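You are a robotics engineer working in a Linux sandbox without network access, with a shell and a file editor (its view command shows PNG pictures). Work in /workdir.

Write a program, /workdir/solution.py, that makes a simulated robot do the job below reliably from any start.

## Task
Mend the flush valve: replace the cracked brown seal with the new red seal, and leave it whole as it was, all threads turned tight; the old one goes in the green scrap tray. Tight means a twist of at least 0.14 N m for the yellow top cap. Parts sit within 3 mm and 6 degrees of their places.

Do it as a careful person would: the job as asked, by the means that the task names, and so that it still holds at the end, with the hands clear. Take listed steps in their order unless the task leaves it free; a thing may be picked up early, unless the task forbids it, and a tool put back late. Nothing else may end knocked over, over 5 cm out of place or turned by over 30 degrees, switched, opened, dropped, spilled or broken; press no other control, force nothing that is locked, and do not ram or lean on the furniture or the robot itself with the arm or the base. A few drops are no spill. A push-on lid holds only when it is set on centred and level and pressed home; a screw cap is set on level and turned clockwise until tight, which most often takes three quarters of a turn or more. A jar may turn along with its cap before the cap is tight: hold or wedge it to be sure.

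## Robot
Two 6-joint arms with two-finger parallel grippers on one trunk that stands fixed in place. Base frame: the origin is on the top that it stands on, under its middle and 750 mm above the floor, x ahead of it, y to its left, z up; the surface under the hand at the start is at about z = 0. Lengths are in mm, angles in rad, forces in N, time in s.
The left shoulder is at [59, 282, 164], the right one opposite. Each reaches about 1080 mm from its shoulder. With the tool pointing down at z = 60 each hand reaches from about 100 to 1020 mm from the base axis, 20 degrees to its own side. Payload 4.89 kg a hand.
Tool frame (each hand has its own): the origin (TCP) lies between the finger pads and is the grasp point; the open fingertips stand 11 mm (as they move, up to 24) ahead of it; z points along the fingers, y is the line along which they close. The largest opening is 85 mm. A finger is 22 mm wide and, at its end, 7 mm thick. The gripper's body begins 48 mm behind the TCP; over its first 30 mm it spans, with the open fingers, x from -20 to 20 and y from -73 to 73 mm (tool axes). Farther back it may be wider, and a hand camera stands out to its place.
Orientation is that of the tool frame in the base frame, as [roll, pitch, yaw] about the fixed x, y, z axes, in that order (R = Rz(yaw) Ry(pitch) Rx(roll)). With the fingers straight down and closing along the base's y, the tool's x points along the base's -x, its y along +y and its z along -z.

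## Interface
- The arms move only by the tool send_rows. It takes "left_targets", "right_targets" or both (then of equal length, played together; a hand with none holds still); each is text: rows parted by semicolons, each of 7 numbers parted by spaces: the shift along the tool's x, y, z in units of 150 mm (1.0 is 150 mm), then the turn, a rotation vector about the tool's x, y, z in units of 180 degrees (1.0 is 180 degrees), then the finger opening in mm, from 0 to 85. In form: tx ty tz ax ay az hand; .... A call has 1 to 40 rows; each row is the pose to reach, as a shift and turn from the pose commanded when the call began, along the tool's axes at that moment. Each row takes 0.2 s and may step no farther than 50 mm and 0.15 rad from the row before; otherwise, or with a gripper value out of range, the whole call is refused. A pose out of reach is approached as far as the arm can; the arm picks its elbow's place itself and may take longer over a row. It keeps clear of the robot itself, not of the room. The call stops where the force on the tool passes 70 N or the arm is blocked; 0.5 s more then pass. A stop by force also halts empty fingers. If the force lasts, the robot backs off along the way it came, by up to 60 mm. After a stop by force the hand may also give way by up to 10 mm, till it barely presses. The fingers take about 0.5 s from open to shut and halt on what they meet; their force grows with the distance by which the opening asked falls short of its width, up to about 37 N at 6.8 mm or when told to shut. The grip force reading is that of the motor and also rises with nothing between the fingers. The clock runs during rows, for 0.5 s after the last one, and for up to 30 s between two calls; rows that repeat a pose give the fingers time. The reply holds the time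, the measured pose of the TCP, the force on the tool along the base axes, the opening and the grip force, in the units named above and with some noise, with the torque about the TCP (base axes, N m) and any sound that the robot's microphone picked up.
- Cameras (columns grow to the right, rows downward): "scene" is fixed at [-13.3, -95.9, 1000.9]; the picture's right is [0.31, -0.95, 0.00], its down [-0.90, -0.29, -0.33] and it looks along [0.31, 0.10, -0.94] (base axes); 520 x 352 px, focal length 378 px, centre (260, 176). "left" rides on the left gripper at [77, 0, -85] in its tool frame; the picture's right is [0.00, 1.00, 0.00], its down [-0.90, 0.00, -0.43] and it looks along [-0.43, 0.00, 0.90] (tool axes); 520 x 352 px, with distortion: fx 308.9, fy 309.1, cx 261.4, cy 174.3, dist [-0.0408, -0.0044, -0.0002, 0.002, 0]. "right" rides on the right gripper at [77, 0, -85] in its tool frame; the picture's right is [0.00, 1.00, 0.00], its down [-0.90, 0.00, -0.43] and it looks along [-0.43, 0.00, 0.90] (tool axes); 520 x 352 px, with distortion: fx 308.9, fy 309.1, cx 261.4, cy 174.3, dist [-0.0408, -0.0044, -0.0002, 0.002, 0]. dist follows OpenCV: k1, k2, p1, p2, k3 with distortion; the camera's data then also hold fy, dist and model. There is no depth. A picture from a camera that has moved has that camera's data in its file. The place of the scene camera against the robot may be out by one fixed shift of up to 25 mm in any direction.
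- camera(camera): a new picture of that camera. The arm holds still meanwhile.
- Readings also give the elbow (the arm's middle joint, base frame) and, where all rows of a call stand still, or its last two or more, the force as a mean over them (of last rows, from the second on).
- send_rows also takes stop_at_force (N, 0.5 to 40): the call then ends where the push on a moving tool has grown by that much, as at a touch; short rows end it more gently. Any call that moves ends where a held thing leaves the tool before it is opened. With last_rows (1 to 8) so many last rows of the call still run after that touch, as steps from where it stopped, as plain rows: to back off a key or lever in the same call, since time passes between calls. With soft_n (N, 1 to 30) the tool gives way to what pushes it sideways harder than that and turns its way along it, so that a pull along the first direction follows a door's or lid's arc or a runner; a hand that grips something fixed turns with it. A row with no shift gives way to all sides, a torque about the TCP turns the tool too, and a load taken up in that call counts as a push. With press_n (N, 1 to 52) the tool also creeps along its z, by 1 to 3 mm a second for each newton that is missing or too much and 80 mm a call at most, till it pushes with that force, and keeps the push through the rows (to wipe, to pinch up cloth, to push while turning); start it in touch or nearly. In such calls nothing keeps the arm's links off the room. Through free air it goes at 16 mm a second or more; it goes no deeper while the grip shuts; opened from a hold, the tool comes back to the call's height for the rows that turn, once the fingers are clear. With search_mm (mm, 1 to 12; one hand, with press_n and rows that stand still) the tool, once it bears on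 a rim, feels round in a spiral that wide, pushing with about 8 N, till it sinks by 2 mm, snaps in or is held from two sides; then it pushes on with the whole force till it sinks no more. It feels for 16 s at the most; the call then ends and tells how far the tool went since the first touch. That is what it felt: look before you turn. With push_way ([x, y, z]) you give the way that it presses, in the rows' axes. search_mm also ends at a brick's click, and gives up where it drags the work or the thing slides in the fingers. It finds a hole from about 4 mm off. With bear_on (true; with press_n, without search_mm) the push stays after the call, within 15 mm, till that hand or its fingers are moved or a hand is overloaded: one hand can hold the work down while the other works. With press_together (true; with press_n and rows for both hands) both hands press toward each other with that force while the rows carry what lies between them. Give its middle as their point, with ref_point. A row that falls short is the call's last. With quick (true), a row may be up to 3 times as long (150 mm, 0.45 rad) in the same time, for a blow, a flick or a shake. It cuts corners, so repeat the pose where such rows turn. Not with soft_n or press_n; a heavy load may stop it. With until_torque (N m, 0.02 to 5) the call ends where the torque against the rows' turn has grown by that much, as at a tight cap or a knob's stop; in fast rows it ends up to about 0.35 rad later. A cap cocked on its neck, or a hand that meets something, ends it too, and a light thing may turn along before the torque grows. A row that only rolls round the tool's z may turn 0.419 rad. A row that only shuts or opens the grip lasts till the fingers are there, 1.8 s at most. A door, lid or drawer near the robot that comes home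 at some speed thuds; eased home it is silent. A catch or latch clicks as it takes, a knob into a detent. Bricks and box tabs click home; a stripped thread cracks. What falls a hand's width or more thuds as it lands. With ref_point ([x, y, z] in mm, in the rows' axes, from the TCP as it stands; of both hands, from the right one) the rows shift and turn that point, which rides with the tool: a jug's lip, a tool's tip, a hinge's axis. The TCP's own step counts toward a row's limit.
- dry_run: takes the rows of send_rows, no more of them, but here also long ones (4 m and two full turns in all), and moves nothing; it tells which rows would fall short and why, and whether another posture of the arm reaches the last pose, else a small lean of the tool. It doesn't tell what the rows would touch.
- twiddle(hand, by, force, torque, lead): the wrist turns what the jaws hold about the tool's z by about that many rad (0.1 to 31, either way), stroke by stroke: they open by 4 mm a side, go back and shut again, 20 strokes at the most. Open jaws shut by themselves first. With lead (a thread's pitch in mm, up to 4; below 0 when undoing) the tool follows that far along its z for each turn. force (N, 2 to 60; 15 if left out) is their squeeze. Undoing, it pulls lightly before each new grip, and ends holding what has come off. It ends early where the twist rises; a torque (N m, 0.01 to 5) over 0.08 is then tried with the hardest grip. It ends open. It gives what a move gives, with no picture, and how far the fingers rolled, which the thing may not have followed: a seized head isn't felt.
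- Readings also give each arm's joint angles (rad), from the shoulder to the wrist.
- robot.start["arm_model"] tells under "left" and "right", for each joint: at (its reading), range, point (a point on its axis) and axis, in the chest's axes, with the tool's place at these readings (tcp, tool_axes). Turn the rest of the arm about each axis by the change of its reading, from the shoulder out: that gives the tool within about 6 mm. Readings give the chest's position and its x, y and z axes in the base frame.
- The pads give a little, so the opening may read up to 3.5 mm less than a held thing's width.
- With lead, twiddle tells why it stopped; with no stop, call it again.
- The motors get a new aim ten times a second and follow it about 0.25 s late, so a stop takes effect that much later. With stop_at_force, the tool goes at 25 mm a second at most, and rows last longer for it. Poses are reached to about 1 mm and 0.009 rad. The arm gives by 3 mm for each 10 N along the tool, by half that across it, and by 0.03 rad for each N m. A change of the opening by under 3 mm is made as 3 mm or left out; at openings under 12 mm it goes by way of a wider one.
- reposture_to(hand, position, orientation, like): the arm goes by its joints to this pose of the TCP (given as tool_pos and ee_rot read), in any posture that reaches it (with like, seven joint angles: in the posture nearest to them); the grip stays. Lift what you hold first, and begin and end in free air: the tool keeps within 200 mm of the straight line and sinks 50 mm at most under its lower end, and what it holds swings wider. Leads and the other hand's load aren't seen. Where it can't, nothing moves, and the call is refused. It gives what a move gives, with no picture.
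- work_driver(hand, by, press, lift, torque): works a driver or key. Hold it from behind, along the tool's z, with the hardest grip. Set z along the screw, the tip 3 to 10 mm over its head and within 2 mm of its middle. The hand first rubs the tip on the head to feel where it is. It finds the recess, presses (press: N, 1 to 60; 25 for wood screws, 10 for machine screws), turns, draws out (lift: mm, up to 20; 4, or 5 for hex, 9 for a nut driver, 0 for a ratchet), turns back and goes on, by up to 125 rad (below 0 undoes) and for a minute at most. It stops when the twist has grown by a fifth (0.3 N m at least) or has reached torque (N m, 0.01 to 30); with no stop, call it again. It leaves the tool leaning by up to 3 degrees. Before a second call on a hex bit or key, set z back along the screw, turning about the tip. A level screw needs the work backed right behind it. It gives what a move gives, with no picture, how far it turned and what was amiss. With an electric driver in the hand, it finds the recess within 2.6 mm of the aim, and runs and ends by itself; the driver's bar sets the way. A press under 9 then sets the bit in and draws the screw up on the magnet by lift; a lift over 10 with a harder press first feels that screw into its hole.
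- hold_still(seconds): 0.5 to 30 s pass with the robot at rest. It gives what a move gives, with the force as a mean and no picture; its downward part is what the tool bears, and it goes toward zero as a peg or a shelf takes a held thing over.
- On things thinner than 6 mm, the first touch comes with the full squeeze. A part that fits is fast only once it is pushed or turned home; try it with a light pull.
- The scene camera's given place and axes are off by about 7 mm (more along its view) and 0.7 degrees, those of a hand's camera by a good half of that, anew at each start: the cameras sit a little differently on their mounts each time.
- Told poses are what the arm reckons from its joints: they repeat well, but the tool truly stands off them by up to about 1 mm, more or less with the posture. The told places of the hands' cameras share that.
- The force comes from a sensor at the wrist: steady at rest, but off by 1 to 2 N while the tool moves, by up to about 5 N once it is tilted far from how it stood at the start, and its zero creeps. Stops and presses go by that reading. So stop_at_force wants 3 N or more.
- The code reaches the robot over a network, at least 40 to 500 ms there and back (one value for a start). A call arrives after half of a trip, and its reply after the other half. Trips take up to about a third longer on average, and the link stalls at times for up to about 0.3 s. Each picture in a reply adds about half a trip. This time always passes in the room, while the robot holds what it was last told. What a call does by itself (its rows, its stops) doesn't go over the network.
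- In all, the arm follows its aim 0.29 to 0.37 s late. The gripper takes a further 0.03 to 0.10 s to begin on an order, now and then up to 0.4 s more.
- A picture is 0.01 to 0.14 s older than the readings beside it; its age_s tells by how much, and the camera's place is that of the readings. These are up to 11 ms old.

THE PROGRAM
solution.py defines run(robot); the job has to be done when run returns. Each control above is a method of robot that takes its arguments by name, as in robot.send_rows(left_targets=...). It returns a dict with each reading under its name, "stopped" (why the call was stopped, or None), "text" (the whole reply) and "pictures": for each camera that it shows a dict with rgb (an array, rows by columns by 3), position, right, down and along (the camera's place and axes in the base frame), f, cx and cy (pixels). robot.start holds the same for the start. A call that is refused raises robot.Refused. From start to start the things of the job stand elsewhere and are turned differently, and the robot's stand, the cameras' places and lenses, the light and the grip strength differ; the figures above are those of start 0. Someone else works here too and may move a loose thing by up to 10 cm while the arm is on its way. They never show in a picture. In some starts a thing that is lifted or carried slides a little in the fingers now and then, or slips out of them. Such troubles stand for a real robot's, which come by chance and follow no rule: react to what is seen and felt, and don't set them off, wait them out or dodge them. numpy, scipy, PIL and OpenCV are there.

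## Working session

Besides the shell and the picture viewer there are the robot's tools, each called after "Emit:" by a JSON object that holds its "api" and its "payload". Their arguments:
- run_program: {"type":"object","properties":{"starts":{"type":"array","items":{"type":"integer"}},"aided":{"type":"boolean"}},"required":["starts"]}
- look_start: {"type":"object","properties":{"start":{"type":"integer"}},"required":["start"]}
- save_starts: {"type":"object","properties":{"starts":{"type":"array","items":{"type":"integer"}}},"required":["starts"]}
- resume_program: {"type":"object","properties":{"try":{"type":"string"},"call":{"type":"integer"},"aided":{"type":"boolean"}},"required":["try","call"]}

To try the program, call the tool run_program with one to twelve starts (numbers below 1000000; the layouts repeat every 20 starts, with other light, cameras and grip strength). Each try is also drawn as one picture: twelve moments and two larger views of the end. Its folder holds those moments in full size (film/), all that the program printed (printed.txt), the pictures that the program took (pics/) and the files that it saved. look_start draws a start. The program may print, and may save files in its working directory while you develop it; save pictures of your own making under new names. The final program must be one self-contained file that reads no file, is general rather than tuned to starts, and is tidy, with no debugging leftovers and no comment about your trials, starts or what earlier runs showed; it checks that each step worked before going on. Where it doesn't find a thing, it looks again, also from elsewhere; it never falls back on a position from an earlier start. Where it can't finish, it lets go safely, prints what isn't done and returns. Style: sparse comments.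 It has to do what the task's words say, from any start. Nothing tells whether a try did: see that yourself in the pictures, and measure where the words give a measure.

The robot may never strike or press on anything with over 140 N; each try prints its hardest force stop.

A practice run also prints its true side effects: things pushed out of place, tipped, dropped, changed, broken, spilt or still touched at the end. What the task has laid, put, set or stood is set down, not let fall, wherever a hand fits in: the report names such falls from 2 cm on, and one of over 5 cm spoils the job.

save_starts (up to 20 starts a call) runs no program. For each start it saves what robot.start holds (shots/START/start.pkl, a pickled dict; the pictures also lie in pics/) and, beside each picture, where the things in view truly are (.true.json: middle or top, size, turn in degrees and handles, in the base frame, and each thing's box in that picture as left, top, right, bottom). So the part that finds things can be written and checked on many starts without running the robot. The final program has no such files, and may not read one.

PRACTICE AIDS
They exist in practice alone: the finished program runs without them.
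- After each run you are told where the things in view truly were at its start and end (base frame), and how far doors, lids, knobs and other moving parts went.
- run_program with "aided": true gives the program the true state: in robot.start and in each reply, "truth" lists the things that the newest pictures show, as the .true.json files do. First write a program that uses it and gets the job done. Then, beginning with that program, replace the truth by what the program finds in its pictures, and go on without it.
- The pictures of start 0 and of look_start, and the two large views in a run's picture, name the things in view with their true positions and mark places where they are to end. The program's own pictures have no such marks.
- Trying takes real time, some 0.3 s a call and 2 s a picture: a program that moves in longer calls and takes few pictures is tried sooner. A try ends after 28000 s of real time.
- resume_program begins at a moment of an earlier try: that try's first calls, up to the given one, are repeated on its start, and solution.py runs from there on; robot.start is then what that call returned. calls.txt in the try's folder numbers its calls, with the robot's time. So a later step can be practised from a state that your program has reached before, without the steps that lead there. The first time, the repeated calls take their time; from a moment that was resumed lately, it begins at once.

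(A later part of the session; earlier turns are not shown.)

```bash
cd /workdir/dev && wc -l p*.py spy.py && cat p1_head.py p2_motion.py
```

```text
  132 p1_head.py
  181 p2_motion.py
  109 p3_room.py
  229 p4_vision.py
   92 p5_parts.py
  535 p6_job.py
   66 spy.py
 1344 total
"""Mend the flush valve: swap its cracked seal for the new one and screw it together again.

One arm does the work, guided by its hand camera. Lengths are in mm, angles in rad, forces in N.
A part's frame has its origin in the middle of its underside and its z along its axis.
"""
from dataclasses import dataclass
from typing import NamedTuple

import cv2
import numpy as np
from scipy.spatial.transform import Rotation

X, Y, Z = UPRIGHT = np.eye(3)
DEGREE = np.pi / 180


class Trouble(Exception):
    """A step did not go as planned."""


class Slipped(Trouble):
    """The held part left the fingers."""


class Blocked(Trouble):
    """The arm has no room for a step."""


# ---------------------------------------------------------------- geometry

class Pose(NamedTuple):
    p: np.ndarray
    R: np.ndarray = UPRIGHT

    def __matmul__(self, other):
        return Pose(self.p + self.R @ other.p, self.R @ other.R)

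    def inverse(self):
        return Pose(-self.p @ self.R, self.R.T)

    def shifted(self, by):
        return Pose(self.p + by, self.R)

    def turned(self, R, pivot):
        return Pose(pivot + R @ (self.p - pivot), R @ self.R)

    def along(self, distance):
        return self.p + distance * self.axis

    @property
    def axis(self):
        return self.R[:, 2]

    @property
    def tilt(self):
        return angle_between(self.axis, Z)


def unit(v):
    return v / np.maximum(np.linalg.norm(v, axis=-1, keepdims=True), 1e-9)


def turn(vector):
    return Rotation.from_rotvec(vector).as_matrix()


def wrap(angle):
    return (angle + np.pi) % (2 * np.pi) - np.pi


def heading(v):
    return np.arctan2(v[..., 1], v[..., 0])


def towards(angle):
    return np.stack([np.cos(angle), np.sin(angle), np.zeros_like(angle)], -1)


def around(count):
    return np.arange(count) * 2 * np.pi / count


def at_height(point, z):
    return np.array([point[0], point[1], z], float)


def apart(a, b):
    """Distance as seen from above."""
    return float(np.hypot(a[0] - b[0], a[1] - b[1]))


def angle_between(a, b):
    return float(np.arctan2(np.linalg.norm(np.cross(a, b)), a @ b))


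def swing(a, b):
    """The least turn that takes direction a to direction b."""
    return turn(unit(np.cross(a, b)) * angle_between(a, b))


def tool(azimuth, lean=0.0):
    """Tool axes: fingers down, camera toward the azimuth, wrist leaning to the camera's side."""
    return turn(azimuth * Z) @ turn(lean * Y) @ np.diag([1.0, -1.0, -1.0])


def fingertip(width):
    """How far the fingertips stand ahead of the TCP at this opening."""
    return 24 - 13 * (width / 85) ** 2.4


def depth(beyond):
    return np.linalg.norm(np.maximum(beyond, 0), axis=-1) + np.minimum(beyond.max(-1), 0)


def box(frame, low, high):
    """Distance function of a box, given by two corners in a frame."""
    def distance(points):
        local = (points - frame.p) @ frame.R
        return depth(np.maximum(low - local, local - high))
    return distance


def cylinder(frame, radius, low, high):
    """Distance function of a cylinder round a frame's z."""
    def distance(points):
        x, y, z = np.moveaxis((points - frame.p) @ frame.R, -1, 0)
        return depth(np.stack([np.hypot(x, y) - radius, np.maximum(low - z, z - high)], -1))
    return distance


def union(solids):
    return lambda points: np.min([solid(points) for solid in solids], 0)

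# ---------------------------------------------------------------- arm and room

def balls_along(a, b, radius, count):
    """Balls (x, y, z, radius) strung from a to b; a and b may be stacks of points."""
    line = np.linspace(a, b, count, axis=-2)
    return np.concatenate([line, np.full(line.shape[:-1] + (1,), float(radius))], -1)


def placed(balls, p, R):
    """Balls that ride with the tool, for each pose of a stack."""
    points = p[:, None] + balls[:, :3] @ R.transpose(0, 2, 1)
    return np.concatenate([points, np.broadcast_to(balls[:, 3:], points.shape[:2] + (1,))], -1)


def gap(a, b):
    """The least gap between two sets of balls, for each set of a stack."""
    p, q = a[..., :3], np.swapaxes(b[..., :3], -1, -2)
    squares = (p * p).sum(-1, keepdims=True) + (q * q).sum(-2, keepdims=True) - 2 * p @ q
    return ((np.sqrt(np.abs(squares)) - b[..., None, :, 3]).min(-1) - a[..., 3]).min(-1)


def hand_balls(width):
    """The gripper and its camera in the tool frame."""
    tip = fingertip(width)
    balls = [balls_along((0, -53, -68), (0, 53, -68), 20, 7),
             balls_along((0, 0, -115), (0, 0, -160), 40, 3),
             balls_along((82, 0, -96), (35, 0, -125), 28, 3)]
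    for side in (-1, 1):
        for back, radius in ((3.5, 3.5), (10, 4), (18, 5), (27, 6.5), (37, 8)):
            y = side * (width / 2 + radius)
            balls.append(balls_along((radius - 11, y, tip - back), (11 - radius, y, tip - back), radius, 3))
        balls.append(balls_along((0, side * (width / 2 + 11), tip - 50), (0, side * 52, -60), 15, 3))
    return np.concatenate(balls)


MAST = np.concatenate([balls_along((0, 0, 25), (0, 0, 85), 55, 2),
                       balls_along((15, 0, 115), (-80, 0, 115), 36, 4),
                       balls_along((-15, 0, 120), (-170, 0, 800), 28, 14)])


class Arm:
    """Moves one arm, and knows where its links are for a given pose of the tool."""

    UPPER_ARM, FOREARM, WRIST, HAND = 425.0, 392.0, 100.0, 242.0
    UPPER_INSET, FOREARM_INSET, WRIST_INSET = 138.0, 7.0, 134.0

    def __init__(self, robot, side):
        self.robot, self.side = robot, side
        self.sign = 1 if side == "left" else -1
        model = robot.start["arm_model"][side]
        self.shoulder = np.add(model["point"][0], robot.start["chest position"])
        self.limits = np.array(model["range"])[[1, 3, 4, 6]]
        self.grip = 85.0
        self.read(robot.start)
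        self.anchor()

    def read(self, reply):
        self.stopped = reply["stopped"] or ""
        self.pose = Pose(np.array(reply[self.side + "_tool_pos"]),
                         Rotation.from_euler("xyz", reply[self.side + "_ee_rot"]).as_matrix())
        self.width = reply[self.side + "_width"]

    def anchor(self):
        self.aim = self.pose

    def finger_solids(self):
        half, tip = self.width / 2, fingertip(self.width)
        sides = (self.pose, self.pose @ Pose(0 * Z, turn(np.pi * Z)))
        return [box(side, *corners) for side in sides
                for corners in (((-12, half + 0.3, tip - 75), (12, half + 9, tip + 0.5)),
                                ((-20, half + 1, -80), (20, 75, tip - 32)))]

    def body(self, poses, width):
        """Along a path of tool poses: balls of the inner arm, the forearm, and the wrist and hand;
        and the room that the joints have left."""
        p, R = (np.array(column) for column in zip(*poses))
        z = R[:, :, 2]
        wrist3 = p - self.HAND * z
        out = wrist3 - self.shoulder
        reach = np.hypot(out[:, 0], out[:, 1])
        pan = heading(out) + self.sign * np.arcsin(np.minimum(self.WRIST_INSET / reach, 1))
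        ahead = np.stack([np.cos(pan), np.sin(pan), 0 * pan], -1)
        inward = self.sign * np.cross(ahead, Z)
        link = self.sign * unit(np.cross(inward, z))
        wrist2 = wrist3 - self.WRIST * link
        wrist1 = wrist2 - (self.WRIST_INSET - self.FOREARM_INSET) * inward
        far, high = ((wrist1 - self.shoulder) * ahead).sum(-1), wrist1[:, 2] - self.shoulder[2]
        a, b = self.UPPER_ARM, self.FOREARM
        bend = np.arccos(np.clip((far ** 2 + high ** 2 - a * a - b * b) / (2 * a * b), -1, 1))
        lift = np.arctan2(far, high) - np.arctan2(b * np.sin(bend), a + b * np.cos(bend))
        pitch = lift + bend + np.arctan2(link[:, 2], (link * ahead).sum(-1))
        x = R[:, :, 0]
        roll = np.unwrap(self.sign * np.arctan2((np.cross(link, x) * z).sum(-1), -(link * x).sum(-1)))
        joints = np.stack([lift, bend, pitch, roll], -1)
        spare = np.minimum(joints - self.limits[:, 0], self.limits[:, 1] - joints).min(-1)
        unsingular = np.minimum(0.93 - np.abs((inward * z).sum(-1)), reach / self.WRIST_INSET - 1.25)

        shoulder = self.shoulder + 0 * p
        elbow = shoulder + a * (np.sin(lift)[:, None] * ahead + np.cos(lift)[:, None] * Z)
        upper, fore = self.UPPER_INSET * inward, self.FOREARM_INSET * inward
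        inner = [balls_along(shoulder - 130 * Z, shoulder, 68, 3),
                 balls_along(shoulder, shoulder + 1.1 * upper, 63, 4),
                 balls_along(shoulder + upper, elbow + upper, 54, 9)]
        middle = [balls_along(elbow + 1.1 * upper, elbow, 61, 4), balls_along(elbow + fore, wrist1, 45, 9)]
        outer = [balls_along(wrist1 - 15 * inward, wrist2, 45, 4),
                 balls_along(wrist2 - 15 * link, wrist3, 44, 4),
                 balls_along(wrist3 - 15 * z, wrist3 + 60 * z, 42, 3),
                 placed(hand_balls(width), p, R)]
        inner, middle, outer = (np.concatenate(balls, 1) for balls in (inner, middle, outer))
        return inner, middle, outer, 200 * np.minimum(spare, unsingular)

    def line(self, start, end, step, long_way=False):
        """Poses after start up to end on a straight line; the turn about the vertical may go the long way."""
        (p0, R0), (p1, R1) = start, end
        spin = wrap(heading(R1[:, 1]) - heading(R0[:, 1]))
        if long_way:
            spin -= np.copysign(2 * np.pi, spin)
        rest = Rotation.from_matrix(R0.T @ turn(-spin * Z) @ R1).as_rotvec()
        count = int(np.ceil(max(1, np.linalg.norm(p1 - p0) / step, (abs(spin) + np.linalg.norm(rest)) / 0.14)))
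        return [Pose(p0 + (p1 - p0) * t, turn(spin * t * Z) @ R0 @ turn(rest * t))
                for t in np.linspace(0, 1, count + 1)[1:]]

    def rows(self, poses):
        rows, last = [], np.zeros(3)
        for pose in poses:
            shift, R = self.aim.inverse() @ pose
            vector = Rotation.from_matrix(R).as_rotvec() / np.pi
            last = vector if np.linalg.norm(vector - last) < 1 else vector - 2 * unit(vector)
            rows.append(" ".join(f"{value:.5f}" for value in (*shift / 150, *last, self.grip)))
        return {self.side + "_targets": ";".join(rows)}

    def can_follow(self, poses):
        sample = poses[::-1][::len(poses) // 40 + 1][::-1]
        return "fall short" not in self.robot.dry_run(**self.rows(sample))["text"]

    def send(self, poses, **options):
        """Play the poses. True if they ran out, False if the call was stopped."""
        for first in range(0, len(poses), 40):
            part = poses[first:first + 40]
            self.read(self.robot.send_rows(**self.rows(part), **options))
            self.aim = part[-1]
            if self.stopped or "press_n" in options:
                self.anchor()
            if "left the tool" in self.stopped:
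                raise Slipped("the part slipped out of the fingers")
            if self.stopped:
                return False
        return True

    def follow(self, poses):
        """Play a path through free air, and come to rest at its end."""
        if not self.send(poses + poses[-1:] * 2):
            raise Trouble("the arm was stopped on its way")
        off = self.pose.inverse() @ self.aim
        if np.linalg.norm(off.p) > 6 or np.trace(off.R) < 2.997:
            self.anchor()
            raise Trouble("the arm fell short")

    def move(self, pose, step=20.0):
        self.follow(self.line(self.aim, pose, step))

    def shift(self, by, step=15.0):
        self.move(self.aim.shifted(by), step)

    def fingers(self, width):
        self.grip = width
        self.send([self.aim] * 3)

    def feel(self, by, force, step=4.0):
        """Move by so much until something is met. True if something was."""
        poses = self.line(self.aim, self.aim.shifted(by), step)
        return not self.send(poses + poses[-1:] * 2, stop_at_force=force)

    def wait(self, seconds):
        self.read(self.robot.hold_still(seconds=seconds))
        self.anchor()

    def twiddle(self, **options):
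        self.read(self.robot.twiddle(hand=self.side, **options))
        self.anchor()
```

```bash
cd /workdir/dev && cat p3_room.py p4_vision.py
```

```text
BOARD, BLOCK_TOP, TRAY_FLOOR, TRAY_RIM, PIPE_TOP, ROD_TOP = 8.0, 44.0, 12.0, 34.0, 161.0, 192.0
PIPE_OFFSET = np.array([0.0, -70.0, 0.0])
CRUISE = 272.0


class Room:
    """What stands in the working arm's way, and paths around it."""

    MARGIN = 22.0

    def __init__(self, arm, idle):
        self.arm = arm
        self.robot_parts = np.concatenate([MAST] + [balls[0] for balls in idle.body([idle.aim], 85)[:3]])
        self.solids = {"table": lambda points: points[..., 2], "unknown": lambda points: points[..., 2] - 210}
        self.load = np.zeros((0, 4))

    def furnish(self, bench):
        """Add the board and the valve's body, the leaflet behind them, and the headroom under the wall shelf."""
        leaflet_foot, leaflet_face = bench.p + bench.R @ (172, 0, 0), bench.R @ (-0.81, 0, 0.59)
        behind = box(bench, (172, -320, 0), (500, 300, 268))
        self.solids.pop("unknown", None)
        self.solids.update(
            board=box(bench, (-95, -260, 0), (155, 240, BOARD)),
            block=box(bench, (-49, -101, 0), (49, 51, BLOCK_TOP)),
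            guides=box(bench, (-34, -92, 0), (34, -52, 62)),
            body=union([cylinder(bench, 45, 0, 48), cylinder(bench, 32, 0, 58), cylinder(bench, 24, 0, 70)]),
            rod=cylinder(bench, 6, 0, ROD_TOP),
            pipe=cylinder(bench @ Pose(PIPE_OFFSET), 14, 0, PIPE_TOP),
            leaflet=lambda points: np.maximum((points - leaflet_foot) @ leaflet_face, behind(points)),
            wall=box(Pose(bench.p), (400, -2000, 0), (900, 2000, 2000)),
            shelf=box(Pose(bench.p), (110, -2000, 598), (900, 2000, 800)))

    def screens(self, *apart_from):
        """The solids that may stand between the camera and a part."""
        return tuple(solid for name, solid in self.solids.items()
                     if name not in ("table", "board", "wall", "shelf", *apart_from))

    def gaps(self, poses, width, loaded=True):
        """For each obstacle, the room left to it at each pose."""
        inner, middle, outer, spare = self.arm.body(poses, width)
        p, R = (np.array(column) for column in zip(*poses))
        moving = np.concatenate([middle, outer, placed(self.load if loaded else self.load[:0], p, R)], 1)
        gaps = [spare, gap(inner, moving[:, middle.shape[1]:]),
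                gap(np.concatenate([inner, moving], 1), self.robot_parts)]
        gaps += [(solid(moving[..., :3]) - moving[..., 3]).min(-1) for solid in self.solids.values()]
        return np.array(gaps)

    def crowding(self, gaps):
        return float((np.maximum(self.MARGIN - gaps.min(-1), 0) ** 2).sum())

    def routes(self, start, goal):
        """Ways from pose to pose as lists of stops: straight, or up, across and down."""
        (p0, R0), (p1, R1) = start, goal
        if not len(self.load):
            yield [goal]
        upright = tool(heading(R0[:, 1]) + np.pi / 2)
        for height in sorted({max(p0[2], p1[2])} | {h for h in range(65, 306, 40) if h > min(p0[2], p1[2])}):
            up, over = Pose(at_height(p0, max(p0[2], height)), R0), Pose(at_height(p1, max(p1[2], height)), R1)
            yield [up, over, goal]
            yield [up, Pose(up.p + 55 * unit(at_height(p1 - p0, 0)), R0), over, goal]
            yield [up, Pose(over.p + 55 * unit(at_height(p0 - p1, 0)), R1), over, goal]
            for side, R in ((90 * X, R0), (90 * X, R1), (0 * X, upright), (-70 * X, upright)):
                yield [up, Pose(at_height((p0 + p1) / 2 + side, height), R), over, goal]

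    def trace(self, route, step, long_way):
        path = [self.arm.aim]
        for stop in route:
            if np.linalg.norm(stop.p - path[-1].p) > 0.3 or not np.allclose(stop.R, path[-1].R, atol=1e-4):
                last_turn = stop.R is route[-1].R and path[-1].R is not stop.R
                path += self.arm.line(path[-1], stop, step, long_way and last_turn) + [stop]
        return path

    def plan(self, goal):
        """The shortest path to a pose that has room and that the arm can follow, or None."""
        start, width = self.arm.aim, max(self.arm.width, self.arm.grip)
        at_ends = np.minimum(self.gaps([start], width), self.gaps([goal], width))[:, 0]
        needed = np.minimum(np.minimum(at_ends / 2, at_ends - 2), 6)
        for long_way in (False, True):
            ranked = []
            for route in self.routes(start, goal):
                path = self.trace(route, 25.0, long_way)
                gaps = self.gaps(path, width)
                if (gaps.min(-1) >= needed).all():
                    length = np.linalg.norm(np.diff([pose.p for pose in path], axis=0), axis=1).sum()
                    ranked.append((length + self.crowding(gaps) / 2, route, path))
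            for _, route, path in sorted(ranked, key=lambda option: option[0])[:8]:
                gaps = self.gaps(self.trace(route, 5.0, long_way), width)
                if (gaps.min(-1) >= needed).all() and self.arm.can_follow(path):
                    return path
        return None

    def enter(self, options, width):
        """Go to the first pose of the best option, each (cost, poses, ...), that has room all through; return it."""
        ranked = []
        for option in options:
            gaps = self.gaps(option[1], width, loaded=False)
            if gaps.min() > 0:
                ranked.append((option[0] + self.crowding(gaps), option))
        for _, option in sorted(ranked, key=lambda entry: entry[0])[:8]:
            path = self.plan(option[1][0])
            if path:
                self.arm.follow(path)
                return option
        raise Blocked("there is no clear way for the arm")

    def travel(self, pose):
        self.enter([(0, [pose])], self.arm.grip)


# ---------------------------------------------------------------- vision

COLOURS = {
    "yellow": lambda r, g, b: (b < 0.45 * g) & (g > 0.66 * r) & (g < r),
    "blue": lambda r, g, b: (b > 1.19 * g) & (b > 1.36 * r),
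    "red": lambda r, g, b: (r > 2.1 * g) & (r > 2.1 * b) & (g < 1.6 * b),
    "green": lambda r, g, b: (g > 1.3 * r) & (g > 1.3 * b),
    "brown": lambda r, g, b: (r > 1.27 * g) & (r < 2.0 * g) & (g > 1.1 * b) & (g < 2.0 * b),
    "grey": lambda r, g, b: (r < 1.45 * b) & (b < 1.45 * r) & (r < 1.25 * g),
}
VIVID = ("yellow", "blue", "red", "green")


class Drum(NamedTuple):
    """A cylinder with chamfered rims, one piece of a part's shape; rings are circles seen on its faces."""
    colour: str
    radius: float
    low: float
    high: float
    chamfer: float = 0.0
    rings: tuple = ()
    squash: tuple = (1, 1, 1)

    def circle(self, radius, height):
        return (radius * towards(around(72)) + height * Z) * self.squash

    def corners(self):
        r, c = self.radius, self.chamfer
        profile = ((r - c, self.low), (r, self.low + c), (r, self.high - c), (r - c, self.high))
        return np.concatenate([self.circle(*corner) for corner in profile])

    def solid(self, pose):
        return cylinder(pose, self.radius, self.low, self.high)

    def skin(self):
        """Points on the surface, about 10 mm apart."""
        circles = [(self.radius, z) for z in np.linspace(self.low, self.high, int(self.high - self.low) // 12 + 2)]
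        circles += [(radius, self.low) for radius in np.arange(0, self.radius - 4, 9)]
        return np.concatenate([radius * towards(around(int(radius * 0.6) + 1)) + z * Z for radius, z in circles])


class View:
    """A picture and its camera. The mount is the camera's error of place, in its own axes."""

    def __init__(self, picture, mount=np.zeros(6), screens=()):
        self.rgb = np.asarray(picture["rgb"], np.float32)
        self.told = Pose(np.array(picture["position"]),
                         np.column_stack([picture[axis] for axis in ("right", "down", "along")]))
        self.focal = np.array([picture["f"], picture.get("fy", picture["f"])])
        self.centre = np.array([picture["cx"], picture["cy"]])
        self.distortion = np.array(picture.get("dist", np.zeros(5)), float)
        self.size = np.array(self.rgb.shape[1::-1])
        self.screens = list(screens)
        self.masks = {}
        self.remount(mount)

    def remount(self, mount):
        self.camera = self.told @ Pose(mount[:3], turn(mount[3:]))

    def project(self, points):
        local = (points - self.camera.p) @ self.camera.R
        x, y = np.moveaxis(np.clip(local[..., :2] / np.maximum(local[..., 2:], 1), -1.5, 1.5), -1, 0)
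        k1, k2, p1, p2, k3 = self.distortion
        r2 = x * x + y * y
        radial = 1 + r2 * (k1 + r2 * (k2 + r2 * k3))
        bent = [x * radial + 2 * p1 * x * y + p2 * (r2 + 2 * x * x),
                y * radial + 2 * p2 * x * y + p1 * (r2 + 2 * y * y)]
        return np.stack(bent, -1) * self.focal + self.centre

    def on_plane(self, pixels, z):
        """Where the rays through these pixels meet a level plane."""
        bent = ((np.reshape(pixels, (-1, 1, 2)) - self.centre) / self.focal).astype(float)
        flat = cv2.undistortPoints(bent, np.eye(3), self.distortion)[:, 0]
        rays = np.column_stack([flat, np.ones(len(flat))]) @ self.camera.R.T
        return self.camera.p + rays * (z - self.camera.p[2]) / np.minimum(rays[:, 2:], -1e-3)

    def shows(self, points, screens=()):
        """Which of the points lie in the picture with no known solid before them."""
        pixels = self.project(points)
        shown = ((pixels > 3) & (pixels < self.size - 4)).all(-1)
        rays = np.linspace(self.camera.p, points, 60)[12:-1]
        for solid in (*self.screens, *screens):
            shown &= solid(rays).min(0) > 0
        return shown

    def mask(self, colour):
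        if colour not in self.masks:
            smooth = cv2.GaussianBlur(self.rgb, (0, 0), 0.8) + 1
            found = COLOURS[colour](*np.moveaxis(smooth, -1, 0)) & (smooth.max(-1) > 22)
            self.masks[colour] = found.astype(np.float32)
        return self.masks[colour]

    def blobs(self, colour, least=25):
        """The pixels of each patch of this colour, largest first."""
        count, labels, stats, _ = cv2.connectedComponentsWithStats(self.mask(colour).astype(np.uint8))
        areas = stats[:, cv2.CC_STAT_AREA]
        return [np.argwhere(labels == label)[:, ::-1].astype(float)
                for label in sorted(range(1, count), key=lambda label: -areas[label]) if areas[label] >= least]

    def cover(self, drum, pose):
        """The pixels that the drum would cover."""
        hull = cv2.convexHull(self.project(pose.p + drum.corners() @ pose.R.T).round().astype(np.int32))
        return cv2.fillConvexPoly(np.zeros(self.rgb.shape[:2], np.uint8), hull, 1) > 0

    def sample(self, image, pixels):
        return cv2.remap(image, pixels.astype(np.float32), None, cv2.INTER_LINEAR,
                         borderMode=cv2.BORDER_REPLICATE)

    def outline(self, drum, pose):
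        """Points of the drum on its edges in the picture, the edges' normals there, and which are outermost."""
        corners = drum.corners()
        pixels = self.project(pose.p + corners @ pose.R.T).astype(np.float32)
        hull = cv2.convexHull(pixels, returnPoints=False)[:, 0]
        loops = [corners[hull]]
        eye = (self.camera.p - pose.p) @ pose.axis
        if not drum.low - 20 < eye < drum.high + 20:
            loops += [drum.circle(radius, np.clip(eye, drum.low, drum.high)) for radius in drum.rings]
        found = []
        for index, loop in enumerate(loops):
            loop = np.concatenate([loop, loop[:1]])
            steps = np.diff(self.project(pose.p + loop @ pose.R.T), axis=0)
            run = np.r_[0, np.linalg.norm(steps, axis=1).cumsum()]
            marks = np.linspace(0, run[-1], int(np.clip(run[-1] / 3, 12, 120)), endpoint=False)
            points = np.column_stack([np.interp(marks, run, column) for column in loop.T])
            curve = self.project(pose.p + points @ pose.R.T)
            normals = unit(np.roll(curve, 1, 0) - np.roll(curve, -1, 0))[:, ::-1] * (1, -1)
            normals *= np.sign((normals * (curve - curve.mean(0))).sum())
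            keep = [index == 0 or cv2.pointPolygonTest(pixels[hull], tuple(pixel), True) > 4 for pixel in curve]
            found.append((points[keep], normals[keep], np.full(sum(keep), index == 0)))
        return (np.concatenate(column) for column in zip(*found))

    def edges(self, pixels, normals, outermost, colour, reach):
        """For each pixel, how far along its normal an edge of this colour lies; NaN where none does."""
        steps = np.arange(-reach - 2.5, reach + 2.6, 0.5)
        lines = pixels[:, None] + steps[:, None] * normals[:, None]
        beside = normals[:, None, ::-1] * (1, -1)
        profile = np.mean([self.sample(self.rgb, lines + side * beside) for side in (-1, 0, 1)], 0)
        slope = np.linalg.norm(profile[:, 6:-2] - profile[:, 2:-6], axis=-1)
        before, peak, after = slope[:, :-2], slope[:, 1:-1], slope[:, 2:]
        member = self.sample(self.mask(colour), lines) > 0.5
        inside, outside = member[:, :-10], member[:, 10:]
        ending = inside * (1 - outside * (colour in VIVID) * (1.0 if reach > 6 else 0.4))
        offsets = steps[5:-5]
        score = np.where(outermost[:, None], ending, (inside | outside) * (reach <= 6))
        score *= np.sqrt(peak) * np.exp(-(offsets / reach) ** 2) * (peak >= np.maximum(before, after)) * (peak > 8)
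        best = np.arange(len(pixels)), score.argmax(1)
        fine = 0.25 * (after - before) / np.maximum(2 * peak - before - after, 1e-3)
        return np.where(score[best] > 0, offsets[best[1]] + fine[best], np.nan)


@dataclass
class Guess:
    """A shape at a pose, free to shift and to turn about a pivot by about so much along the pivot's axes."""
    shape: tuple
    pose: Pose
    shift: tuple
    swivel: tuple = (0, 0, 0)
    pivot: Pose = None
    screens: tuple = ()
    support: float = 0.0
    seen: float = 0.0

    def moved(self, amounts):
        pivot = self.pivot or Pose(self.pose.along((self.shape[0].low + self.shape[0].high) / 2))
        turned = self.pose.turned(turn(pivot.R @ (amounts[3:] * self.swivel)), pivot.p)
        return turned.shifted(pivot.R @ (amounts[:3] * self.shift))


def fit(guesses, views, reaches=(12, 6, 3, 2), mount_spread=None):
    """Move the guesses till their outlines lie on the pictures' edges; with a spread, the camera's mount too.

    Each guess is told what share of its outline is in view (seen) and what share of that
    lies on an edge (support). Returns the mount.
    """
    state = np.zeros((len(guesses) + (mount_spread is not None), 6))

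    def poses(state):
        if mount_spread is not None:
            for view in views:
                view.remount(state[-1] * mount_spread)
        return [guess.moved(amounts) for guess, amounts in zip(guesses, state)]

    def misses(state):
        now = poses(state)
        return np.concatenate([((view.project(now[index].p + points @ now[index].R.T) - edge) * normals).sum(1)
                               for index, view, points, normals, edge in matches])

    for reach in reaches:
        now, matches, counts = poses(state), [], np.full((len(guesses), 3), 1e-9)
        drums = [(index, drum) for index, guess in enumerate(guesses) for drum in guess.shape]
        vivid_only = reach > 6 and any(drum.colour in VIVID for _, drum in drums)
        for view in views:
            for index, drum in drums:
                if vivid_only and drum.colour not in VIVID:
                    continue
                points, normals, outermost = view.outline(drum, now[index])
                placed = now[index].p + points @ now[index].R.T
                others = [other.solid(now[i]) for i, other in drums if other is not drum]
                shown = view.shows(placed, (*others, *guesses[index].screens))
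                counts[index, :2] += len(shown), shown.sum()
                if shown.any():
                    points, normals, pixels = points[shown], normals[shown], view.project(placed[shown])
                    offsets = view.edges(pixels, normals, outermost[shown], drum.colour, reach)
                    found = ~np.isnan(offsets)
                    counts[index, 2] += (np.abs(offsets[found]) < 1.3).sum()
                    edge = pixels + offsets[:, None] * normals
                    matches.append((index, view, points[found], normals[found], edge[found]))
        if not matches:
            break
        miss = misses(state)
        nudges = 1e-3 * np.eye(state.size).reshape(-1, *state.shape)
        slopes = np.column_stack([(misses(state + nudge) - miss) / 1e-3 for nudge in nudges])
        step = np.zeros(state.size)
        for _ in range(6):
            weighted = slopes.T / (1 + ((miss + slopes @ step) / (reach / 3)) ** 2)
            step = -np.linalg.solve(weighted @ slopes + np.eye(state.size), weighted @ miss + state.ravel())
        state += step.reshape(state.shape)
    for guess, pose, (total, shown, agreed) in zip(guesses, poses(state), counts):
        guess.pose, guess.seen, guess.support = pose, shown / total, agreed / max(shown, 15)
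    return None if mount_spread is None else state[-1] * mount_spread


def best_fit(guesses, views, reaches):
    """Fit each guess by itself; the one that lies best on the edges."""
    for guess in guesses:
        fit([guess], views, reaches)
    return max(guesses, key=lambda guess: guess.support * min(guess.seen, 0.4))
```

```bash
cd /workdir/dev && cat p5_parts.py; sed -n 1,330p p6_job.py
```

```text
# ---------------------------------------------------------------- parts

class Grip(NamedTuple):
    """The pads pinch the axis at a height, so far ahead of the TCP, the tool leaning so many degrees from it."""
    height: float
    ahead: float
    lean: float
    cost: float = 0.0

    def pose(self):
        R = tool(0.0, self.lean * DEGREE)
        return Pose(self.height * Z - self.ahead * R[:, 2], R)


def righting_grips(height, ahead, leans=(35, 45, 60, -45)):
    return tuple(Grip(height, ahead, lean, 3000) for lean in leans)


@dataclass
class Part:
    name: str
    shape: tuple
    width: float
    seat: float
    grips: tuple
    soft: bool = False
    reversible: bool = False
    pose: Pose = None

    @property
    def middle(self):
        """The height of the middle of the piece by which the part is spotted."""
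        return (self.shape[0].low + self.shape[0].high) / 2

    @property
    def top(self):
        return max(drum.high for drum in self.shape)

    def solid(self):
        return union([drum.solid(self.pose) for drum in self.shape])

    def skin(self):
        return np.concatenate([drum.skin() for drum in self.shape])


CAP = Drum("yellow", 18, 0, 22, 1, (17.3,))
FLOAT = Drum("blue", 27, 0, 34, 2.5)
FLOAT_ON_TUBE = FLOAT._replace(low=46, high=80)
TUBE = (Drum("grey", 11, 46, 100, 1, (5.8,)), Drum("grey", 22, 0, 3, 0.5), Drum("grey", 9, 9, 44))
ROD = Drum("grey", 5, 100, ROD_TOP, 0.8)
SEAL_GRIPS = (Grip(3, 13, 32), Grip(3, 16, 0, 3000))


def seal(name, colour):
    return Part(name, (Drum(colour, 28, 0, 6, 0.3, (6.25, 27.8)),), 56, 72, SEAL_GRIPS, soft=True, reversible=True)


def valve_sightings(view):
    """(score, place) of each yellow patch that sits on a blue one as the cap does on the float, best first."""
    found = []
    for pixels in view.blobs("yellow", 12):
        place = at_height(view.on_plane(pixels.mean(0), 190)[0], 0)
        cap = view.cover(CAP, Pose(place + 179 * Z))
        below = view.cover(FLOAT, Pose(place + 124 * Z)) & ~cap
        shared = cap[pixels[:, 1].astype(int), pixels[:, 0].astype(int)].sum()
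        if below.any():
            found.append((shared / (cap.sum() + len(pixels) - shared) * view.mask("blue")[below].mean(), place))
    return sorted(found, key=lambda sighting: -sighting[0])


def bench_yaw(views, valve):
    """How the valve is turned, told by the bright mouth of its overflow pipe."""
    yaws = around(240)
    mouths = valve + np.array([turn(yaw * Z) @ PIPE_OFFSET for yaw in yaws]) + PIPE_TOP * Z
    score = 0
    for view in views:
        rim, bore, beyond = (view.sample(view.rgb.min(-1), view.project(mouths[:, None] + r * towards(around(24))))
                             for r in (12, 8, 16))
        score = score + np.percentile(2 * rim - bore - beyond, 30, axis=1)
    return yaws[np.argmax(score)]


def tray_in(view):
    """The scrap tray's frame, if the view shows it whole."""
    for pixels in view.blobs("green", 400)[:2]:
        hull = cv2.convexHull(pixels.astype(np.float32))[:, 0]
        (x, y), sides, angle = cv2.minAreaRect(view.on_plane(hull, 23)[:, :2].astype(np.float32))
        if 104 < min(sides) and max(sides) < 145 and hull.min() > 1 and (hull < view.size - 2).all():
            return Pose(np.array([x, y, 0.0]), turn((angle + 90 * (sides[0] < sides[1])) * DEGREE * Z))
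    return None


# ---------------------------------------------------------------- the job

PITCH, TWIST = 3.0, 0.25
FIRST_STROKE = 4.6
HOVER = 45.0
ATTEMPTS = 8
MOUNT_SPREAD = np.array([2.5, 2.5, 5.0, 0.005, 0.005, 0.005])
PECKS = np.concatenate([[0 * Z], 1.7 * towards(np.radians([0, 180, 60, 240, 120, 300])), 3.2 * towards(around(10))])
ATTITUDES = [UPRIGHT] + [turn(yaw * Z) @ turn(tilt * DEGREE * Y)
                         for tilt, count in ((35, 6), (85, 12)) for yaw in around(count)]


class Job:
    def __init__(self, robot):
        self.robot = robot
        self.arm = self.room = self.bench = self.tray = self.held = self.hold = None
        self.mount = np.zeros(6)
        self.tight, self.firm_support = False, 0.6
        self.cap = Part("yellow cap", (CAP,), 36, 179,
                        (Grip(11, 13, 0), *righting_grips(11, 15), *righting_grips(11, 15, (125, 135, -135))))
        self.lift = Part("lift tube", (FLOAT_ON_TUBE, *TUBE), 22, 78,
                         (Grip(93, 15, 12), Grip(94, 13, 0, 400), *righting_grips(92, 19)))
        self.old, self.new = seal("brown seal", "brown"), seal("red seal", "red")

    def steps(self):
        cap, lift, old, new = self.cap, self.lift, self.old, self.new
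        return [("find the valve, the new seal and the tray", self.get_bearings),
                ("take off the cap", lambda: self.bring(cap, self.set_aside, self.stands_aside)),
                ("take off the lift tube and float", lambda: self.bring(lift, self.set_aside, self.stands_aside)),
                ("put the old seal in the scrap tray", lambda: self.bring(old, self.scrap, self.in_tray)),
                ("fit the new seal", lambda: self.bring(new, self.slide_on, self.seated)),
                ("refit the lift tube and float", lambda: self.bring(lift, self.slide_on, self.seated)),
                ("screw the cap on tight", lambda: self.bring(cap, self.screw_on, self.screwed_tight)),
                ("see that the old seal is still in the tray", lambda: self.bring(old, self.scrap, self.in_tray))]

    def bring(self, part, place, arrived):
        """Pick and place a part until a fresh look shows that it has arrived."""
        for attempt in range(ATTEMPTS + 1):
            try:
                if self.held:
                    self.set_aside(self.held)
                self.locate(part)
                if arrived(part):
                    return
                if attempt < ATTEMPTS:
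                    self.pick(part)
                    place(part)
            except (Trouble, self.robot.Refused) as trouble:
                print(f"{part.name}: {trouble}")
                self.back_off()
        raise Trouble(f"the {part.name} could not be put in its place")

    def back_off(self):
        """After a mishap: forget a part that is gone, and take the hand out of what it was doing."""
        arm = self.arm
        arm.wait(1.5)
        if self.held and arm.width < self.held.width - 8:
            self.held, self.room.load = None, self.room.load[:0]
        try:
            if self.held:
                foot = (arm.pose @ self.hold).p
                arm.shift(max(12, ROD_TOP + 8 - foot[2] if apart(foot, self.bench.p) < 8 else 0) * Z)
            elif self.room.gaps([arm.pose], arm.width)[3:].min() < 12:
                arm.fingers(min(max(arm.width + 16, 54), 85))
                arm.shift(-min(HOVER, max(300 - arm.pose.p[2], 1)) * arm.pose.axis)
        except Trouble as trouble:
            print(f"backing off: {trouble}")

    def finish(self):
        """Set down what is held, and take the hand clear of the work."""
        if self.held:
            try:
                self.set_aside(self.held)
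            except Trouble:
                self.back_off()
        if self.held:
            self.arm.feel(-300 * Z, 5)
            self.release(self.held, self.arm.pose @ self.hold)
        self.room.travel(rest_pose(self.arm))

    # ------------------------------------------------------------ looking

    def look(self):
        picture = self.robot.camera(camera=self.arm.side)["pictures"][self.arm.side]
        return View(picture, self.mount, self.arm.finger_solids())

    def sight(self, point, heights=(130, 170, 210, 250), unlike=None):
        """Look at a point from above, by a clear line of sight; from a side unlike a given view's."""
        options, now = [], heading(self.arm.aim.R[:, 1]) + np.pi / 2
        ring = point + 20 * towards(around(6))
        screens = [solid for solid in self.room.screens() if solid(point) > 3]
        for azimuth in around(12):
            if unlike and abs(wrap(azimuth - heading(unlike.camera.p - point))) < 1.2:
                continue
            for height in heights:
                for aside in (0, 60):
                    place = at_height(point + aside * towards(azimuth), min(point[2] + height, 295))
                    rays = np.linspace(place + 77 * towards(azimuth) + 85 * Z, ring, 40)[:-2]
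                    hidden = (union(screens)(rays).min(0) < 0).mean() if screens else 0
                    cost = height + 3 * aside + 30 * abs(wrap(azimuth - now)) + 600 * hidden
                    options.append((cost, [Pose(place, tool(azimuth))]))
        self.room.enter(options, self.arm.grip)
        return self.look()

    def get_bearings(self):
        arms = [Arm(self.robot, side) for side in ("left", "right")]
        for arm in arms:
            arm.shift(min(340 - arm.aim.p[0], 0) * X, 25)
            arm.move(Pose(at_height(arm.aim.p, CRUISE), tool(np.pi)))
        pictures = [*self.robot.start["pictures"].values(), self.robot.camera(camera="scene")["pictures"]["scene"]]
        sightings = [sighting for picture in pictures for sighting in valve_sightings(View(picture))]
        hints = [place for score, place in sorted(sightings, key=lambda s: -s[0]) if score > 0.2]
        if hints and hints[0][1] < -30:
            arms.reverse()
        for self.arm, idle in (arms, arms[::-1]):
            idle.move(rest_pose(idle), 25)
            self.room = Room(self.arm, idle)
            if any(self.calibrate(place) for place in self.valve_candidates(hints[:3])):
                break
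        else:
            raise Trouble("the valve was not found")
        for part in (self.old, self.lift, self.cap):
            self.settle(part, Pose(at_height(self.bench.p, part.seat)))
        self.find_tray()
        self.seek(self.new)
        if self.new.pose.p[2] > BOARD + 8:
            self.room.solids["pedestal"] = cylinder(self.new.pose, 15, -20, -1)

    def valve_candidates(self, hints):
        """Where the hand camera sees the valve, looking first at the hints and then all over the arm's side."""
        sweep = [np.array([300.0, self.arm.sign * y, 0]) for y in (100, 300, -80, 480)]
        for spot in (*hints, *sweep):
            for azimuth in (np.pi, 0.5 * self.arm.sign):
                try:
                    self.room.travel(Pose(np.array([np.clip(spot[0], 170, 380), spot[1], CRUISE]), tool(azimuth)))
                except Blocked:
                    continue
                yield from (place for score, place in valve_sightings(self.look()) if score > 0.4)

    def calibrate(self, valve):
        """Look at the valve from all round, which tells both its place and the hand camera's true mount."""
        views, cap = [], valve + 190 * Z
        for azimuth, spread, lean, distance in ((90, 30, 0, 45), (180, 30, 0, 100), (180, 30, 0, 42),
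                                                (270, 30, 0, 45), (60, 150, 28, 60)):
            axes = [(abs(off), tool((azimuth + off) * DEGREE, lean * DEGREE)) for off in range(-spread, spread + 1, 15)]
            try:
                self.room.enter([(cost, [Pose(cap - distance * R[:, 2], R)]) for cost, R in axes], 85)
                views.append(self.look())
            except Blocked:
                continue
        guesses = [Guess((CAP,), Pose(valve + 179 * Z), (10, 10, 0.3)),
                   Guess((FLOAT,), Pose(valve + 124 * Z), (10, 10, 0.3))]
        mount = fit(guesses, views, (40, 25, 15, 8, 4, 3, 2, 2), MOUNT_SPREAD)
        if len(views) < 3 or min(guess.support for guess in guesses) < 0.45:
            return False
        valve = at_height(guesses[0].pose.p, 0)
        self.mount, self.bench = mount, Pose(valve, turn(bench_yaw(views, valve) * Z))
        self.room.furnish(self.bench)
        return True

    def survey(self, near):
        """Views of the board and what surrounds it, beginning near a point."""
        spots = [self.bench.p + self.bench.R @ (x, y, BOARD)
                 for x, y in ((40, -150), (40, 150), (110, 0), (-40, 0), (20, -330), (20, 330))]
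        for spot in (at_height(near, BOARD), *sorted(spots, key=lambda spot: apart(spot, near))):
            view = None
            for _ in range(2):
                try:
                    view = self.sight(spot, (250, 280), view)
                except Blocked:
                    break
                yield view

    def find_tray(self):
        views = self.survey(self.tray.p if self.tray else self.bench.p + self.bench.R @ (0, 150, 0))
        self.tray = tray_in(self.look()) or next(filter(None, map(tray_in, views)), None)
        if self.tray is None:
            raise Trouble("the scrap tray was not found")
        outside = box(self.tray, (-61, -56, 0), (61, 56, TRAY_RIM))
        inside = box(self.tray, (-54, -49, TRAY_FLOOR), (54, 49, 200))
        self.room.solids["tray"] = lambda points: np.maximum(outside(points), -inside(points))

    def settle(self, part, pose):
        """Take it that the part rests at this pose."""
        if part.reversible and pose.axis[2] < 0:
            pose = pose.turned(turn(np.pi * pose.R[:, 0]), pose.along(part.middle))
        if pose.tilt < 5 * DEGREE:
            pose = Pose(pose.along(part.middle) - part.middle * Z)
        part.pose = pose
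        self.room.solids[part.name] = part.solid()

    def spot(self, part, view, pose):
        """The part's exact pose, if the view shows it resting about as in this pose."""
        loose = 0.0 if pose.tilt < 5 * DEGREE else 0.05
        rise = 4.0 if part is self.cap and self.on_rod(pose) else 0.5
        screens = self.room.screens(part.name)
        guesses = [Guess(part.shape, pose, (6, 6, rise), (loose,) * 3, screens=screens) for _ in range(2)]
        fit(guesses[:1], [view], (5, 3, 2))
        best = max(guesses[0], best_fit(guesses[1:], [view], (16, 8, 4, 3, 2)), key=lambda guess: guess.support)
        return best.pose if best.support > 0.55 and best.seen > 0.2 else None

    def locate(self, part):
        """Find the part afresh: where it was left, else on the rod, else anywhere."""
        nests = [part.pose, Pose(at_height(self.bench.p, part.seat))]
        for nest in nests[:1] if self.on_rod(part.pose) else nests:
            middle = nest.along(part.middle)
            view = self.sight(middle, (60, 90, 130, 170) if self.on_rod(nest) else (130, 170, 210, 250))
            pose = self.spot(part, view, nest)
            if pose:
                if self.on_rod(pose):
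                    self.sight_rod(part, view)
                return self.settle(part, pose)
        self.seek(part)

    def sight_rod(self, part, view):
        """The valve's body has some play in its block, so its rod is measured anew whenever it shows."""
        guess = Guess((ROD,), Pose(self.bench.p), (2, 2, 0.3), screens=self.room.screens("rod"))
        fit([guess], [view], (6, 4, 2, 2))
        if guess.support > 0.6 and part is not self.cap:
            self.bench = Pose(at_height(guess.pose.p, 0), self.bench.R)

    def seek(self, part):
        """Search for a part that may lie anywhere and anyhow."""
        self.room.solids.pop(part.name, None)
        screens = self.room.screens()

        def attitudes(middle):
            return [Guess(part.shape, Pose(middle - part.middle * R[:, 2], R), (15, 15, 15), (0.3,) * 3,
                          screens=screens) for R in ATTITUDES]

        for view in self.survey(part.pose.p if part.pose else self.bench.p - 150 * self.bench.R[:, 1]):
            for pixels in view.blobs(part.shape[0].colour, 120)[:4]:
                middle = view.on_plane(pixels.mean(0), BOARD + 18)
                if apart(middle[0], self.bench.p) > 600 or not view.shows(middle, [self.room.solids["leaflet"]])[0]:
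                    continue
                rough = best_fit(attitudes(middle[0]), [view], (16, 10, 5, 3))
                if rough.support < 0.45:
                    continue
                middle = rough.pose.along(part.middle)
                try:
                    first = self.sight(middle)
                    views = [first, self.sight(middle, unlike=first)]
                except Blocked:
                    continue
                fine = best_fit([rough, *attitudes(middle)], views, (24, 14, 8, 4, 3, 2))
                if fine.support > 0.5:
                    return self.settle(part, fine.pose)
        raise Trouble(f"the {part.name} was not found")

    def check_hold(self):
        """Measure how the part sits in the fingers. True if it has slid."""
        part, arm = self.held, self.arm
        if arm.width < part.width - 8:
            raise Slipped("it is no longer in the fingers")
        shape = part.shape
        if part.soft:
            shape = (shape[0]._replace(squash=(1, arm.width / part.width, 1)),)
        view, expected = self.look(), arm.pose @ self.hold
        pads = Pose(arm.pose.along(14), arm.pose.R)
        screens = self.room.screens()
        guess = Guess(shape, expected, (1, 0.7, 1), (0.02, 0.04, 0.02), pads, screens)
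        fit([guess], [view], (5, 4, 3, 2))
        if guess.support < 0.82 * self.firm_support:
            slides = [expected.turned(turn(angle * DEGREE * pads.R[:, 1]), pads.p).shifted(pads.R @ (x, 0, z))
                      for angle in range(-30, 31, 10) for x in (-5, 0, 5) for z in (-4, 1, 6)]
            slid = best_fit([Guess(shape, pose, (3, 1, 3), (0.03, 0.1, 0.03), pads, screens) for pose in slides],
                            [view], (12, 6, 4, 3, 2))
            if slid.support > guess.support + 0.08:
                guess = slid
        if guess.support > 0.4:
            self.take(part, guess.pose)
            self.firm_support = max(guess.support, 0.65)
        return np.linalg.norm(guess.pose.p - expected.p) > 3 or angle_between(guess.pose.axis, expected.axis) > 0.06

    # ------------------------------------------------------------ what counts as done

    def on_rod(self, pose):
        return apart(pose.p, self.bench.p) < 6 and pose.p[2] > 60 and pose.tilt < 15 * DEGREE

    def stands_aside(self, part):
        return part.pose.tilt < 5 * DEGREE and part.pose.p[2] < TRAY_FLOOR + 4

    def in_tray(self, part):
        if self.on_rod(part.pose):
            return False
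        self.find_tray()
        x, y, z = (self.tray.inverse() @ part.pose).p
        return abs(x) < 45 and abs(y) < 40 and z < TRAY_FLOOR + 6

    def seated(self, part):
        return self.on_rod(part.pose) and abs(part.pose.p[2] - part.seat) < 2

    def screwed_tight(self, part):
        return self.seated(part) and self.tight

    # ------------------------------------------------------------ picking

    def take(self, part, pose):
        self.held, self.hold = part, self.arm.pose.inverse() @ pose
        self.room.solids.pop(part.name, None)
        skin = self.hold.p + part.skin() @ self.hold.R.T
        self.room.load = np.column_stack([skin, np.full(len(skin), 1.5)])
        part.pose = Pose(pose.p)

    def hand_cost(self, hand):
        """Prefer a hand that points down, closes level and need not turn far."""
        spin = wrap(heading(hand.R[:, 1]) - heading(self.arm.aim.R[:, 1]))
        return 20 * abs(spin) + 5000 * hand.R[2, 1] ** 2 + 3000 * max(np.pi - hand.tilt - 0.9, 0)

    def pick(self, part):
        arm, opening, on_rod = self.arm, part.width + 18, self.on_rod(part.pose)
        screwed = on_rod and part is self.cap
        rise = max(ROD_TOP + 9 - part.pose.p[2], 15) if on_rod else 30
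        frame = Pose(part.pose.p, turn(heading(part.pose.axis) * Z) @ turn(part.pose.tilt * Y))
        options = []
        for grip in part.grips[:1] if screwed else part.grips:
            for spin in around(24):
                hand = frame @ Pose(0 * Z, turn(spin * Z)) @ grip.pose()
                if hand.axis[2] < -0.3:
                    poses = [hand.shifted(-HOVER * hand.axis), hand, hand.shifted(rise * Z)]
                    options.append((grip.cost + self.hand_cost(hand), poses, grip))
        arm.grip = opening
        _, (_, hand, _), grip = self.room.enter(options, opening)

        seen = self.spot(part, self.look(), part.pose)
        if seen is None or apart(seen.p, part.pose.p) > 8:
            raise Trouble("it is not where it was")
        if apart(seen.p, part.pose.p) > 1.5:
```

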